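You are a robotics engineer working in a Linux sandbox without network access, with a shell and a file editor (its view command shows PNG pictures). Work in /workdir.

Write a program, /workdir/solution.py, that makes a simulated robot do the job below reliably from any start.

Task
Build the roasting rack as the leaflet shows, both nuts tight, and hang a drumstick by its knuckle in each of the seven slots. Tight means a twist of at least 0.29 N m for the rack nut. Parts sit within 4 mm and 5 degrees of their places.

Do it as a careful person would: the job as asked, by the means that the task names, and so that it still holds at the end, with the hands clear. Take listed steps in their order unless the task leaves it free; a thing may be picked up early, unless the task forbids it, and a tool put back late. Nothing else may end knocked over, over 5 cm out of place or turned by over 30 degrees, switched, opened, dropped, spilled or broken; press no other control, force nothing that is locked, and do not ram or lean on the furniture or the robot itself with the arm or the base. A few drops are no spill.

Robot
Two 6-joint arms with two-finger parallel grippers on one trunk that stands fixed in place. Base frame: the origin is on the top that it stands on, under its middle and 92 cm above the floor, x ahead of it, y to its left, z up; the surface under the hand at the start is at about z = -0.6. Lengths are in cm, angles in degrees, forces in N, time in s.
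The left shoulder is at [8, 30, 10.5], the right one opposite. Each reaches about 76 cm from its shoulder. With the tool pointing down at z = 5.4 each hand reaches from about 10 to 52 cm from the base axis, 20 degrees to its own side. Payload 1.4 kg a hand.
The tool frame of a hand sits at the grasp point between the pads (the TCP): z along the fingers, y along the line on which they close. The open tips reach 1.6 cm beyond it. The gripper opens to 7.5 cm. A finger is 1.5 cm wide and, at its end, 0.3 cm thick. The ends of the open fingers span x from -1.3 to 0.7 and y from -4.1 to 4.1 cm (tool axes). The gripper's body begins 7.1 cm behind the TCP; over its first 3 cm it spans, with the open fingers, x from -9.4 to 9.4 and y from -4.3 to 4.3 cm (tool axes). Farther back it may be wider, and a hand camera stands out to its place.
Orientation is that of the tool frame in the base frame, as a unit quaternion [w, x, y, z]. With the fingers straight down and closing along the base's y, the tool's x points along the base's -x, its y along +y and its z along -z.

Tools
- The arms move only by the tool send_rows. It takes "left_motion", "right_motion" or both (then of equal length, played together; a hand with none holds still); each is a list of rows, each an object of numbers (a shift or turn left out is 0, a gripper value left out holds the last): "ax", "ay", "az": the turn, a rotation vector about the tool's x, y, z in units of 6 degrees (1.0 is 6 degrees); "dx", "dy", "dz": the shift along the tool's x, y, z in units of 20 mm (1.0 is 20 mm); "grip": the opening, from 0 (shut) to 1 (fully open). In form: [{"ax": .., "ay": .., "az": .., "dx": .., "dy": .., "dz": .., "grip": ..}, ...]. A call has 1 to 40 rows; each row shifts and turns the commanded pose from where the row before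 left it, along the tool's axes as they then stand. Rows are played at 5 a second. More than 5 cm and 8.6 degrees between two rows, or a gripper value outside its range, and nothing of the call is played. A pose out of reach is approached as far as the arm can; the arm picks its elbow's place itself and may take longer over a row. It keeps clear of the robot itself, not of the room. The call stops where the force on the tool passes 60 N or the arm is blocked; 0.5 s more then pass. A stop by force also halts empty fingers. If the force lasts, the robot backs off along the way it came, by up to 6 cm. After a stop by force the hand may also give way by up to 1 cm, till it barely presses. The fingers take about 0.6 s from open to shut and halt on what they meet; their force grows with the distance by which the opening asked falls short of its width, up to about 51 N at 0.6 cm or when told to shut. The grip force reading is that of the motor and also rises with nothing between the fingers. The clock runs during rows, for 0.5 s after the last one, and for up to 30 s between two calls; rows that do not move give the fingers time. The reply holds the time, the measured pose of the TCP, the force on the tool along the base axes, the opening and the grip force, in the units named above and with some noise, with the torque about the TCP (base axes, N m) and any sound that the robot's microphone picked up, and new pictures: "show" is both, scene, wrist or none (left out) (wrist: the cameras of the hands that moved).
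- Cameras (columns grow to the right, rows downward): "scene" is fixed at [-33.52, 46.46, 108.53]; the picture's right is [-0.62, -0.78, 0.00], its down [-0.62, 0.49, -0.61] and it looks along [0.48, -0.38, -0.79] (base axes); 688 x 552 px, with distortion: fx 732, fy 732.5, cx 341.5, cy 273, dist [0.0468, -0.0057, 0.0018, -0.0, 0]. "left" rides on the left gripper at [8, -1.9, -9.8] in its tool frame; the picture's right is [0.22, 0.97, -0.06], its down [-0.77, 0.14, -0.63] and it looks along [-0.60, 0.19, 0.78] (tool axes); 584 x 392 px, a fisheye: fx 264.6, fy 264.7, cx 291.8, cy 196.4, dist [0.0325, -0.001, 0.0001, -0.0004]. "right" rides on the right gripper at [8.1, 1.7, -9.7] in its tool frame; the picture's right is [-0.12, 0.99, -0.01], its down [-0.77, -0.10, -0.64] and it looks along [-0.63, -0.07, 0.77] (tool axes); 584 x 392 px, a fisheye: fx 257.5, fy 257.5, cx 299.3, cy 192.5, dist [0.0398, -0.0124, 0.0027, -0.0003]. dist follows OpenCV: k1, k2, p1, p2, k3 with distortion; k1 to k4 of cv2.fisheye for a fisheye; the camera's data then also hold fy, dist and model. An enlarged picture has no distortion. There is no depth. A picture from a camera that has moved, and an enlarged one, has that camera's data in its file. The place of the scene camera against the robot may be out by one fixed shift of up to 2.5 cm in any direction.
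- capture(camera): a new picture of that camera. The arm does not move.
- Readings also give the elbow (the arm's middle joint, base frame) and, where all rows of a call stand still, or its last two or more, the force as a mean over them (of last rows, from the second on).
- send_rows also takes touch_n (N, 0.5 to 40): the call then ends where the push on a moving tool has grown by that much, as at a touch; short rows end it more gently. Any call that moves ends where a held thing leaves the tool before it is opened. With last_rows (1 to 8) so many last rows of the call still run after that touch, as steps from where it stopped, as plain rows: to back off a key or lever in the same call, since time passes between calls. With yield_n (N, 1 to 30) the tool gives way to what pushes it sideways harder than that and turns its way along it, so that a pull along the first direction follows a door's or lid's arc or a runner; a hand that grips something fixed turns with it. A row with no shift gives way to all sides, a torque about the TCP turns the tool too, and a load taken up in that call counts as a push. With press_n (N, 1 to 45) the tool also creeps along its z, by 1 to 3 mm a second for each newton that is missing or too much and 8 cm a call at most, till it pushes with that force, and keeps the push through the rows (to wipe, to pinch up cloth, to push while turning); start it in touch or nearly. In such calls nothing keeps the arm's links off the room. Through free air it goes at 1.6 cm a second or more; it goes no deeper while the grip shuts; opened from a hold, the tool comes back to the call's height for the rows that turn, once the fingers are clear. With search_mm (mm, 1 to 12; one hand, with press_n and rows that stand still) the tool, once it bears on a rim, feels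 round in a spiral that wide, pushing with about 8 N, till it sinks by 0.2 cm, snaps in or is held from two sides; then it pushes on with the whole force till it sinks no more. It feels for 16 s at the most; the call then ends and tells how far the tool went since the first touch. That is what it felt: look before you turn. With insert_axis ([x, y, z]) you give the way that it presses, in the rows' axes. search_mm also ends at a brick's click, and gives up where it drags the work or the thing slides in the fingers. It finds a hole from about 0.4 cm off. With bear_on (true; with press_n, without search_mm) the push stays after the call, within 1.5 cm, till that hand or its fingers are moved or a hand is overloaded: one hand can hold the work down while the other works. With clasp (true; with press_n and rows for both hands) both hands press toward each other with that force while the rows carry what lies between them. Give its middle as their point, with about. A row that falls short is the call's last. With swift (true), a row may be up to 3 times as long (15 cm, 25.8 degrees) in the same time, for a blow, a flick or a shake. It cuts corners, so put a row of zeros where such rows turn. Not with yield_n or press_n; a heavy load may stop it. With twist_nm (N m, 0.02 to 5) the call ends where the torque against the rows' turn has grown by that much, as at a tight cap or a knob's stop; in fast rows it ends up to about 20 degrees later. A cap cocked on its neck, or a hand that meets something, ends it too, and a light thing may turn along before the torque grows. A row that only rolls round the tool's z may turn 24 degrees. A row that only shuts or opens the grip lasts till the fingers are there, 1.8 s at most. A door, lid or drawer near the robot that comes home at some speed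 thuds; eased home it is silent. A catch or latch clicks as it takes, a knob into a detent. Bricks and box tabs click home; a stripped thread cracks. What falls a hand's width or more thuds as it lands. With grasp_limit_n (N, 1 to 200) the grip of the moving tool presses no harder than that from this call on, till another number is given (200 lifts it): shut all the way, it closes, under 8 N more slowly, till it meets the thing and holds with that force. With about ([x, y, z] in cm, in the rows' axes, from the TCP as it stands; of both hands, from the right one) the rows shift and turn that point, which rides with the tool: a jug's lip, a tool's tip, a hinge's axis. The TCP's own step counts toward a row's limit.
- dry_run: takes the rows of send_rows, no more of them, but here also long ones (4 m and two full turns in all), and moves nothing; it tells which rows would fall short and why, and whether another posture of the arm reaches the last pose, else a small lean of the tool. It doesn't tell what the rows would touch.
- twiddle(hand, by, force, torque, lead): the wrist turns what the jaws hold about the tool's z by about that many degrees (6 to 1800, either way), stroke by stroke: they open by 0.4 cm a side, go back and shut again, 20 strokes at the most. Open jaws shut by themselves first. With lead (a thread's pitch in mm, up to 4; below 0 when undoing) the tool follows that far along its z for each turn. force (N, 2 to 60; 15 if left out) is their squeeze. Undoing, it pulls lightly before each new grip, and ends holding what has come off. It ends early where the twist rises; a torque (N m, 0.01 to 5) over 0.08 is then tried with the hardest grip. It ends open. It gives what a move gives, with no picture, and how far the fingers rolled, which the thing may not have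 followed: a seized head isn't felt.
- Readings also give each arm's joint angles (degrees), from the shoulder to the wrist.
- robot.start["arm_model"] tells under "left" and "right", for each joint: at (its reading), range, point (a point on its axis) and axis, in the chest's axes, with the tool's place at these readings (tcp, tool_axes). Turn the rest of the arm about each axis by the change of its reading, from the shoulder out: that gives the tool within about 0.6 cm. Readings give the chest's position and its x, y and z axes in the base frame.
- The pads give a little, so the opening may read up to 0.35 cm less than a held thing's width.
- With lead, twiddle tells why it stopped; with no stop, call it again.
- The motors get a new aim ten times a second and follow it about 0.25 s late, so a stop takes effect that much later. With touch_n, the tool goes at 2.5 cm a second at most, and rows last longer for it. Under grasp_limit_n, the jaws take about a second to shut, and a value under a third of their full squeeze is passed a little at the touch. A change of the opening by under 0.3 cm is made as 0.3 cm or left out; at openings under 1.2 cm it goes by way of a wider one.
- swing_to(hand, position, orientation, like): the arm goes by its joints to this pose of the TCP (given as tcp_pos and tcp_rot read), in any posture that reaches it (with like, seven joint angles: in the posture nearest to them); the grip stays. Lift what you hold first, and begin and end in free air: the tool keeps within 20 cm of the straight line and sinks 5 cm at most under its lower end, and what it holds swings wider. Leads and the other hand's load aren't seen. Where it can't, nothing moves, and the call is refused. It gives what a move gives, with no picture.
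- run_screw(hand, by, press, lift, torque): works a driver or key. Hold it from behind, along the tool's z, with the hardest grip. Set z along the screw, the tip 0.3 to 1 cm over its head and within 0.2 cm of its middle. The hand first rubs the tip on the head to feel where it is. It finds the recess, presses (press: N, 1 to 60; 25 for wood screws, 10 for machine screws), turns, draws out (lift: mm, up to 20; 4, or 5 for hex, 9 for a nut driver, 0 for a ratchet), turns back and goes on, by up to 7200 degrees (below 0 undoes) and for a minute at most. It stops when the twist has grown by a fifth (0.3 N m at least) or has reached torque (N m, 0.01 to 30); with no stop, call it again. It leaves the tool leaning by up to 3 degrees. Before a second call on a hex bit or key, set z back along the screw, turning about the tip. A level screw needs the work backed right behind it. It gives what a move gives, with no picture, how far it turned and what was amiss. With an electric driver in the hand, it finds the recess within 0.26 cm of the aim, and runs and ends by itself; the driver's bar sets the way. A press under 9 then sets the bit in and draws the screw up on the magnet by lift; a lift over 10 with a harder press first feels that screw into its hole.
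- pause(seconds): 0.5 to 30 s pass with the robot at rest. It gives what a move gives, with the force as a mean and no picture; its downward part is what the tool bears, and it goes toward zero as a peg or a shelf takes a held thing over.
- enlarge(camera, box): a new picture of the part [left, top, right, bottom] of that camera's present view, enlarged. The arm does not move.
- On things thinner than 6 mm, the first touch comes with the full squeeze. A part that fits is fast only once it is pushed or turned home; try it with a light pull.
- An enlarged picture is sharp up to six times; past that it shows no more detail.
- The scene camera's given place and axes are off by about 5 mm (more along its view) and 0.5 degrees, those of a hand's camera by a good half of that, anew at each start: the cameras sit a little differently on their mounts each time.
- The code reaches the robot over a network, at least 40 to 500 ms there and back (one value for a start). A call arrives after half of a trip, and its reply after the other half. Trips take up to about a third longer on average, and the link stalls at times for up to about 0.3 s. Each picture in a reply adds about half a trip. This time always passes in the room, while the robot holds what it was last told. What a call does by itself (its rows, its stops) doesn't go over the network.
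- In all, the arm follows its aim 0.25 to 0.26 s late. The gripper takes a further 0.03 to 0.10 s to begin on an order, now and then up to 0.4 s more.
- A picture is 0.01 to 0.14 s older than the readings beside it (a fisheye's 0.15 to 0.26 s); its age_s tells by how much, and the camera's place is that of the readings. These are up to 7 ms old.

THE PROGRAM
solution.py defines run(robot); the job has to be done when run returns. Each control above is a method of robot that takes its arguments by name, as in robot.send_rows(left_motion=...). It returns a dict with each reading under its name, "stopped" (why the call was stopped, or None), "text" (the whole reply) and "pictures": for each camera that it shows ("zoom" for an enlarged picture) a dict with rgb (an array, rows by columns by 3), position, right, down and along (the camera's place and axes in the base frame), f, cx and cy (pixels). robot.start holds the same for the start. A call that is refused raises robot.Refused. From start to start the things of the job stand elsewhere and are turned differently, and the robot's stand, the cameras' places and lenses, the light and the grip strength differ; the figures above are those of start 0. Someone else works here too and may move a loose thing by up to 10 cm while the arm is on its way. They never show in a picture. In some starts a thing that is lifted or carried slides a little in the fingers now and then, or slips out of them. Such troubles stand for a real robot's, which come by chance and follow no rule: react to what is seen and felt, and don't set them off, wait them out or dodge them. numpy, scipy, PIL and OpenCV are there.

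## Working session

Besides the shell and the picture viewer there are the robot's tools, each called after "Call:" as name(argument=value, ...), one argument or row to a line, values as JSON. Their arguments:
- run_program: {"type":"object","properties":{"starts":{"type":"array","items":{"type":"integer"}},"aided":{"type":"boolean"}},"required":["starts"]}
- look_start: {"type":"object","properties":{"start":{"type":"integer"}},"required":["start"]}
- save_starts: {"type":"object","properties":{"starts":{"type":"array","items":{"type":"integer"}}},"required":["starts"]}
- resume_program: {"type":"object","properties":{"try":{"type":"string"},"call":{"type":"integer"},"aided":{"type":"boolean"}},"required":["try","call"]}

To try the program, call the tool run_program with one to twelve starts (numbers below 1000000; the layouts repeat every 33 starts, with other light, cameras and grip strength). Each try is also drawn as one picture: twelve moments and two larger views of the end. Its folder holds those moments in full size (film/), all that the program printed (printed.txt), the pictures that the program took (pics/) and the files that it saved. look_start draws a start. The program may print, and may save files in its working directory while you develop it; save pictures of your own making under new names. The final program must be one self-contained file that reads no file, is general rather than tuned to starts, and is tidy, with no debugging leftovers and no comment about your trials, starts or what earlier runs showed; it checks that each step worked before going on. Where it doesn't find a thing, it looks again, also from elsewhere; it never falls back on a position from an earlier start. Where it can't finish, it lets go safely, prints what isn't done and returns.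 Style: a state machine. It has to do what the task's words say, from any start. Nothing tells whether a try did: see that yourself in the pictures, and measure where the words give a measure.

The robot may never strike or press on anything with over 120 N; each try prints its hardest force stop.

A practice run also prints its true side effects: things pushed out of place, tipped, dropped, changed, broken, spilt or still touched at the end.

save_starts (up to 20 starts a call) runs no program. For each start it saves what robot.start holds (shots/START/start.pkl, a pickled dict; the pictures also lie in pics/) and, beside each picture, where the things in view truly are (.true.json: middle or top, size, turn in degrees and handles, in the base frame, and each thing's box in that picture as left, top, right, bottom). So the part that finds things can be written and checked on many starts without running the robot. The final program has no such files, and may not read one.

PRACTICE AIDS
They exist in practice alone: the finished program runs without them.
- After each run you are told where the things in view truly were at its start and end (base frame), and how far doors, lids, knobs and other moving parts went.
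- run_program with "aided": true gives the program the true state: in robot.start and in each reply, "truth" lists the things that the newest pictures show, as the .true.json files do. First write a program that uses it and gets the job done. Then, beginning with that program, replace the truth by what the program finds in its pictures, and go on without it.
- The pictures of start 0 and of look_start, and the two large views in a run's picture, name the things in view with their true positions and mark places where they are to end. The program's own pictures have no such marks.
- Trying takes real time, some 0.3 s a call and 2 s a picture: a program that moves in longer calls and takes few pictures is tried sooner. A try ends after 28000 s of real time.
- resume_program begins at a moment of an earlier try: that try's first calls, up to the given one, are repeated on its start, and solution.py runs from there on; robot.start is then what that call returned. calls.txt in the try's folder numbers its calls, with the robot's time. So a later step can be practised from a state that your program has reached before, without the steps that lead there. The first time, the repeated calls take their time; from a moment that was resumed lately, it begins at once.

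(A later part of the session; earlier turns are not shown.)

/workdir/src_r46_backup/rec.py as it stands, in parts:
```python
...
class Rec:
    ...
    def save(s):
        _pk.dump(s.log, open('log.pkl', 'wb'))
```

```bash
cd /workdir && sed -n 1,60p solution.py && grep -n -i -E "start [0-9]|starts|trial|earlier run|debug|TODO" solution.py | head -20; tail -150 solution.py
```

```text
"""Build the drumstick rack as the leaflet shows, and hang seven drumsticks in it.

The hand cameras do all the seeing: pictures of the counter calibrate the arms, and outlines of the parts are fitted
to the edges in them. Job, at the end of the file, is the state machine:

    rise -> survey -> choose -> stand_post | lay_rail | fit_nut | straighten_rack | hang_drumstick
                                | check | reseat_drumstick | search | finish

Each step leads back to choose, which takes the first that is still open; one that fails goes by way of recover.
Lengths are in cm, angles in degrees, and poses are 4 x 4 matrices in the base frame with the counter at z = 0.
"""
import collections
import contextlib
import copy
import functools
import math

import cv2
import numpy as np
from scipy import linalg, ndimage, optimize, spatial
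from scipy.spatial.transform import Rotation

# ---------------------------------------------------------------- geometry
X, Y, Z = np.eye(3)
DOWN = np.diag([-1.0, 1.0, -1.0])


def norm(v):
    return np.linalg.norm(v, axis=-1)


def unit(v):
    return np.asarray(v, float) / np.maximum(norm(v), 1e-12)[..., None]


def turn(axis, angle=1.0):
    """Rotation matrices of the rotation vectors axis * angle, in degrees."""
    w = np.radians(np.asarray(axis, float) * np.asarray(angle, float)[..., None])
    return Rotation.from_rotvec(w.reshape(-1, 3)).as_matrix().reshape(w.shape + (3,))


def turn_of(R):
    return np.degrees(Rotation.from_matrix(R[..., :3, :3]).as_rotvec())


def pose(R=np.eye(3), p=(0, 0, 0)):
    T = np.zeros(np.broadcast_shapes(R.shape[:-2], np.shape(p)[:-1]) + (4, 4))
    T[..., :3, :3], T[..., :3, 3], T[..., 3, 3] = R[..., :3, :3], p, 1
    return T


def inv(T):
    return np.linalg.inv(T)


def apply(T, points):
    return np.asarray(points, float) @ T[:3, :3].T + T[:3, 3]


def shifted(T, d):
        if norm((self.over_slot(arm, arm.tool(), slot, out, up) - arm.tool())[:3, 3] * (1, 1, 0.6)) > 0.5:
            arm.slide(self.over_slot(arm, tool, slot, *HANGING_WAY[0]), 0.5)
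            raise Trouble("the drumstick does not go into its slot")
        part.seat = slot
        self.let_go(arm, part, self.place_of(part))
        self.track(part, [arm.look(part.T[:3, 3], 4)], BUILT["drumstick"])

    def place_of(self, drumstick):
        return self.rail.at(drumstick.seat[0], drumstick.seat[1] * HANGING_PLACE, 0)

    def misfit(self, drumstick):
        """The farthest that a hanging drumstick's knuckle or middle is off its place, or the one out of plumb with the other."""
        off, slant = (drumstick.T - self.place_of(drumstick))[:2, 3], DRUMSTICK_MIDDLE * self.scale * drumstick.T[:2, 2]
        return norm([off, off + slant, slant]).max()

    def askew(self):
        """The hanging drumsticks that are worth setting down anew; the more often one has been, the less reserve is asked."""
        return [p for p in self.room.fitted("drumstick")
                if p.reseats < MOST_RESEATS and self.misfit(p) > TOLERANCE - np.interp(p.reseats, (1, 4), (0.09, 0.03))]

    def outward(self, drumstick):
        """How far a hanging knuckle is off its place toward the slot's mouth."""
        return drumstick.seat[1] * (inv(self.place_of(drumstick)) @ drumstick.T)[1, 3]

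    def reseat_drumstick(self):
        """Of the drumsticks that hang askew, lift the one nearest to falling and set it down again, allowing for its skid."""
        part = max(self.askew(), key=self.outward)
        part.skid = np.clip(part.skid + self.outward(part) / 2, -0.1, 0.17) if part.reseats else 0.12
        part.T, part.reseats = pose(self.rail.T, part.T[:3, 3]), part.reseats + 1
        plan = best(plan_reseat(self.room, arm, self.rail, part) for arm in self.arms)
        arm, _, slot = self.take(plan, "knuckle")
        self.seize(plan, "knuckle")
        arm.grip(0, CARRYING_PINCH)
        tool = arm.tool()
        arm.follow([shifted(tool, 0.3 * Z)])
        arm.creep(self.over_slot(arm, tool, slot, -part.skid, 0.25))
        self.let_go(arm, part, self.place_of(part))
        return "check"

    # Checking, recovering and ending
    def check(self):
        """Look over the rack from several sides, and find each of its topmost parts anew."""
        topped = self.rail.seat is not None
        base, height = (self.rail, RAIL_TOP) if topped else (self.tray, RAIL_TOP / 2)
        views = [view for x in (-9, 9) for side in (-0.6 * X, 0.2 * X)
                 for view in self.inspect(self.tray.at(x, 0, height)[:3, 3], Z + side, 22, 9)]
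        if not self.find_rack(base, views):
            self.lose(self.tray if self.room.fitted("nut") else base)
            return "choose"
        for part in self.room.fitted("nut") + self.room.fitted("drumstick") if topped else self.room.fitted("post"):
            if not self.find_fitted(part, views):
                self.lose(part)
            if part.kind == "post" and part.T[2, 3] > SOCKET_FLOOR + 0.3:
                part.seat = None
            if part.kind == "nut" and part.seat and norm((part.T - base.at(part.seat, 0, 0))[:2, 3]) > 0.7:
                part.seat, part.turns, part.twists = None, 0, []
            if part.tight() and (inv(base.T) @ part.T)[2, 3] > 0.3:
                part.twists = []
                raise Trouble("a nut is stuck above the rail")
        self.checked = True
        return "choose"

    def find_rack(self, base, views):
        """Find the tray or the fitted rail at its place or, if the rack has slid, anywhere in the views."""
        def guesses():
            yield base.T
            for T in level_matches(views, OUTLINES[base.kind], pose(p=base.T[2, 3] * Z), self.scale, 1):
                yield T @ pose(turn(Z, 180 * (T[:3, 0] @ base.T[:3, 0] < 0)))

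        for guess in guesses():
            with contextlib.suppress(Lost):
                self.track(base, views, BUILT[base.kind], guess=guess)
                return True
        return False

    def find_fitted(self, part, views):
        """Find a part of the rack in these views or, where it seems gone, in closer ones from other sides."""
        for look in range(3):
            if look:
                views = self.look_round(part.corners().mean(0), 16, 5 if part.kind != "post" else 9)
            with contextlib.suppress(Lost):
                self.track(part, best_views(views, part.corners()), np.maximum(BUILT[part.kind], (0, 0, 0.2, 0, 0, 0)))
                if part.kind == "drumstick":
                    self.find_slant(part, views)
                return True
        return False

    def find_slant(self, part, views):
        """Find how a drumstick's meat hangs under its knuckle, if it shows."""
        plumb_line = pose(p=part.T[:3, 3])
        fit = Fit(OUTLINES["drumstick"], self.past_rack(views, part), plumb_line, self.scale, plumb_line, (0.1, 0.1, 0.05, 4, 4, 0))
        part.T = fit.T if fit.support > 0.45 else plumb_line

    def recover(self):
        """Note what is lost, open empty hands, draw up from what they are close to, and put back what will not go in."""
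        if self.tray is None:
            return "survey" if len(self.troubles) < 3 else "finish"
        lost, barred = (getattr(self.troubles[-1], name, None) for name in ("part", "arm"))
        if barred:
            self.room.note_refusal(barred)
            with contextlib.suppress(Trouble):
                barred.back_out()
        if lost and lost.seat is None:
            self.mirages.append(lost.T[:3, 3])
            self.lose(lost)
        if self.part:
            self.part.failures += 1
        for arm in self.arms:
            if arm.load:
                arm.wait(4)
                if arm.opening < EMPTY:
                    if arm.by == "knuckle":
                        self.grippy, self.firm_pinch = False, min(self.firm_pinch + 1.2, 8)
                    arm.load.T = arm.tool()
                    self.lose(arm.load)
                    arm.load = None
            if not arm.load and arm.span == 0:
                arm.grip(min(arm.opening + 1.6, FULL_OPENING))
            lacking = 2 - self.room.clearance(arm, arm.q[None])[0]
            if lacking > 0 and not arm.dangling:
                with contextlib.suppress(Trouble):
                    arm.slide(shifted(arm.tool(), max(lacking, 4) * Z), 0.7, give=60)
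        arm = self.holder()
        if arm and (arm.load.failures % 3 == 2 and arm.by != "post" or arm.by == "drumstick" or not self.grips(arm)):
            self.put_back(arm)
        elif not arm and self.part and self.part.seat is None and self.part.failures % 3 == 2:
            self.lose(self.part)
        return "check" if any(part and part.seat is not None for part in (lost, self.part)) else "choose"

    def in_order(self, part):
        if part.seat is None:
            return False
        return part.tight() if part.kind == "nut" else part.kind != "drumstick" or self.misfit(part) <= TOLERANCE

    def finish(self):
        """Set down what is still held and take the hands clear, with two goes for each; then tell what isn't done."""
        for arm in self.arms * 2:
            with contextlib.suppress(*self.faults):
                if arm.load:
                    self.put_back(arm)
                if self.tray:
                    self.park(arm)
        placed = collections.Counter(p.kind for p in self.room.parts if self.in_order(p))
        left = [f"{count - placed[kind]} of {count} {kind}(s)" for kind, count in COUNTS.items() if placed[kind] < count]
        left += ["the last check"] * (not left and (not self.checked or bool(self.room.missing)))
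        print("Not done: " + ", ".join(left) if left else "Done: the rack is built and loaded.")


def run(robot):
    Job(robot).run()
```

```bash
cd /workdir && ls runs/046_start214 runs/046_start214/film && cat runs/046_start214/printed.txt && wc -l runs/046_start214/calls.txt && ls runs/046_start214/pics | wc -l && python - <<'E'
import glob
from PIL import Image, ImageDraw
fs=sorted(glob.glob('runs/046_start214/film/*.png')+glob.glob('runs/046_start214/film/*.jpg'))
print(len(fs), Image.open(fs[0]).size)
W,H=480,385
im=Image.new('RGB',(W*4,H*((len(fs)+3)//4)))
for i,f in enumerate(fs):
    t=Image.open(f).convert('RGB').resize((W,H)); ImageDraw.Draw(t).text((4,4),f.split('/')[-1],fill=(255,0,0))
    im.paste(t,((i%4)*W,(i//4)*H))
im.save('/tmp/f214.png')
E
cat sheet.py
```

```text
runs/046_start214:
calls.txt
film
film.png
pics
printed.txt
solution.py

runs/046_start214/film:
00_0s.png
01_40s.png
02_99s.png
03_195s.png
04_273s.png
05_432s.png
06_597s.png
07_911s.png
08_1064s.png
09_1248s.png
10_1538s.png
11_1764s.png
fit_nut: the nut is not where it was
Done: the rack is built and loaded.
1092 runs/046_start214/calls.txt
690
12 (640, 400)
# sheet.py run first last every cols size -> /tmp/m.png (by index into the zoom pictures; negative = from the end)
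import glob,os,sys,cv2,numpy as np
r=sys.argv[1]; a,b,e,c,z=map(int,sys.argv[2:7]); out=sys.argv[7] if sys.argv[7:] else '/tmp/m.png'
fs=sorted(glob.glob('/workdir/runs/%s/pics/*_zoom.png'%r),key=lambda f:int(os.path.basename(f).split('_')[0]))
idx=list(range(len(fs)))[a:b or None:e]; ims=[]
for i in idx:
    im=cv2.resize(cv2.imread(fs[i]),(z,z),interpolation=cv2.INTER_AREA); cv2.putText(im,'%d:%s'%(i,os.path.basename(fs[i]).split('_')[0]),(3,14),0,.5,(0,255,255),1); ims.append(im)
ims+=[ims[0]*0]*(-len(ims)%c)
cv2.imwrite(out,np.vstack([np.hstack(ims[i:i+c]) for i in range(0,len(ims),c)])); print(len(fs),'pictures')
```

View /tmp/f214.png

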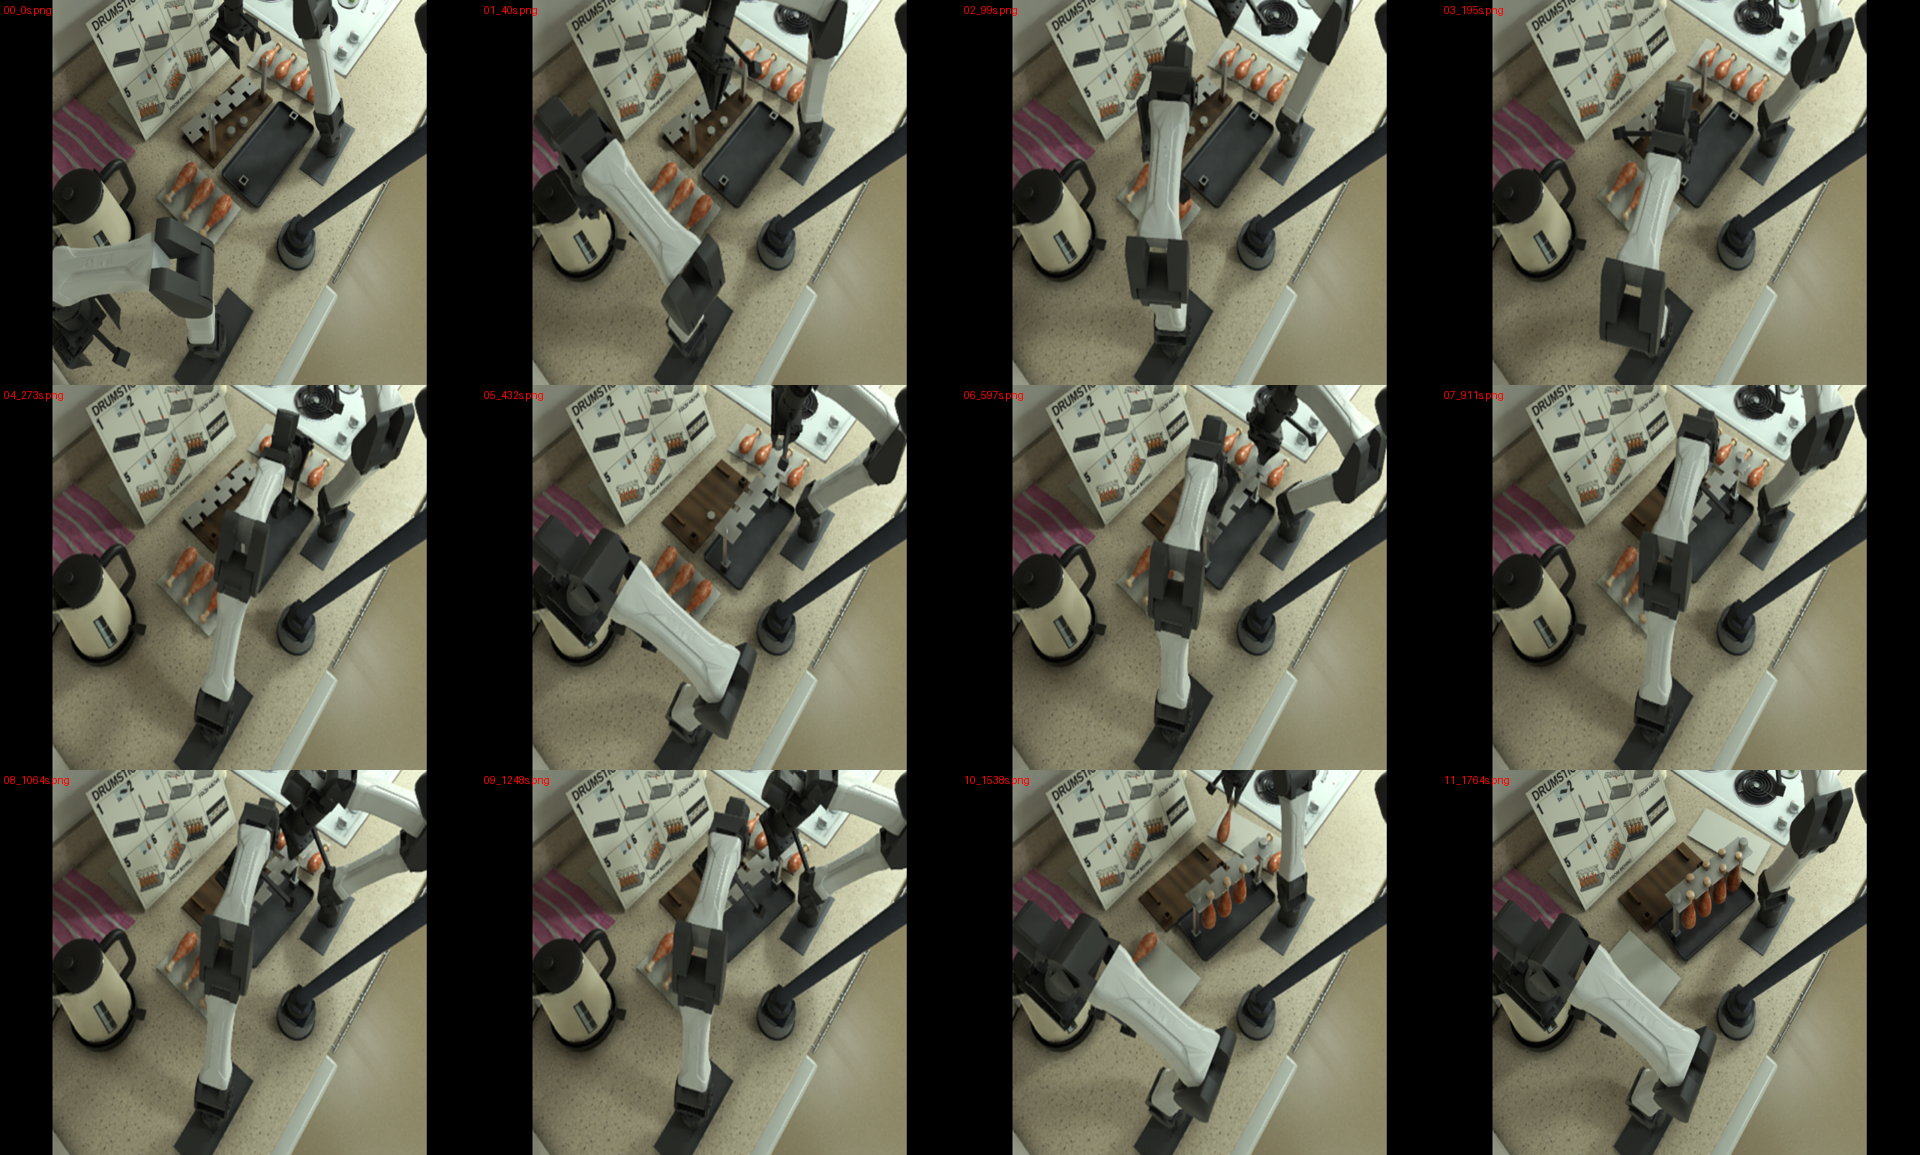

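```bash
cd /workdir && for d in runs/046_*; do echo "== $d $(cmp -s $d/solution.py solution.py && echo '(current solution.py)')"; cat $d/printed.txt; done
```

```text
== runs/046_start198 (current solution.py)
lay_rail: stopped in row 7 (right hand): the held thing left the tool; the commanded pose is now the measured one
fit_nut: the nut is not where it was
fit_nut: the nut is not where it was
hang_drumstick: stopped in row 10 (right hand): the held thing left the tool; the commanded pose is now the measured one
hang_drumstick: the drumstick is not where it was
Not done: 2 of 7 drumstick(s)
== runs/046_start205 (current solution.py)
Done: the rack is built and loaded.
== runs/046_start207 (current solution.py)
Done: the rack is built and loaded.
== runs/046_start213 (current solution.py)
lay_rail: the rail is not where it was
Done: the rack is built and loaded.
== runs/046_start214 (current solution.py)
fit_nut: the nut is not where it was
Done: the rack is built and loaded.
== runs/046_start222 (current solution.py)
stand_post: the post is not where it was
stand_post: the post is not in the fingers as it should be
hang_drumstick: stopped in row 4 (right hand): the held thing left the tool; the commanded pose is now the measured one
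Done: the rack is built and loaded.
== runs/046_start224 (current solution.py)
fit_nut: the nut is not where it was
hang_drumstick: there is no room to lean the hand
hang_drumstick: there is no room to lean the hand
Done: the rack is built and loaded.
== runs/046_start226 (current solution.py)
fit_nut: the nut is not where it was
Done: the rack is built and loaded.
== runs/046_start227 (current solution.py)
Done: the rack is built and loaded.
== runs/046_start230 (current solution.py)
hang_drumstick: the knuckle has slid to the fingertips
hang_drumstick: the drumstick is not where it was
Done: the rack is built and loaded.
```

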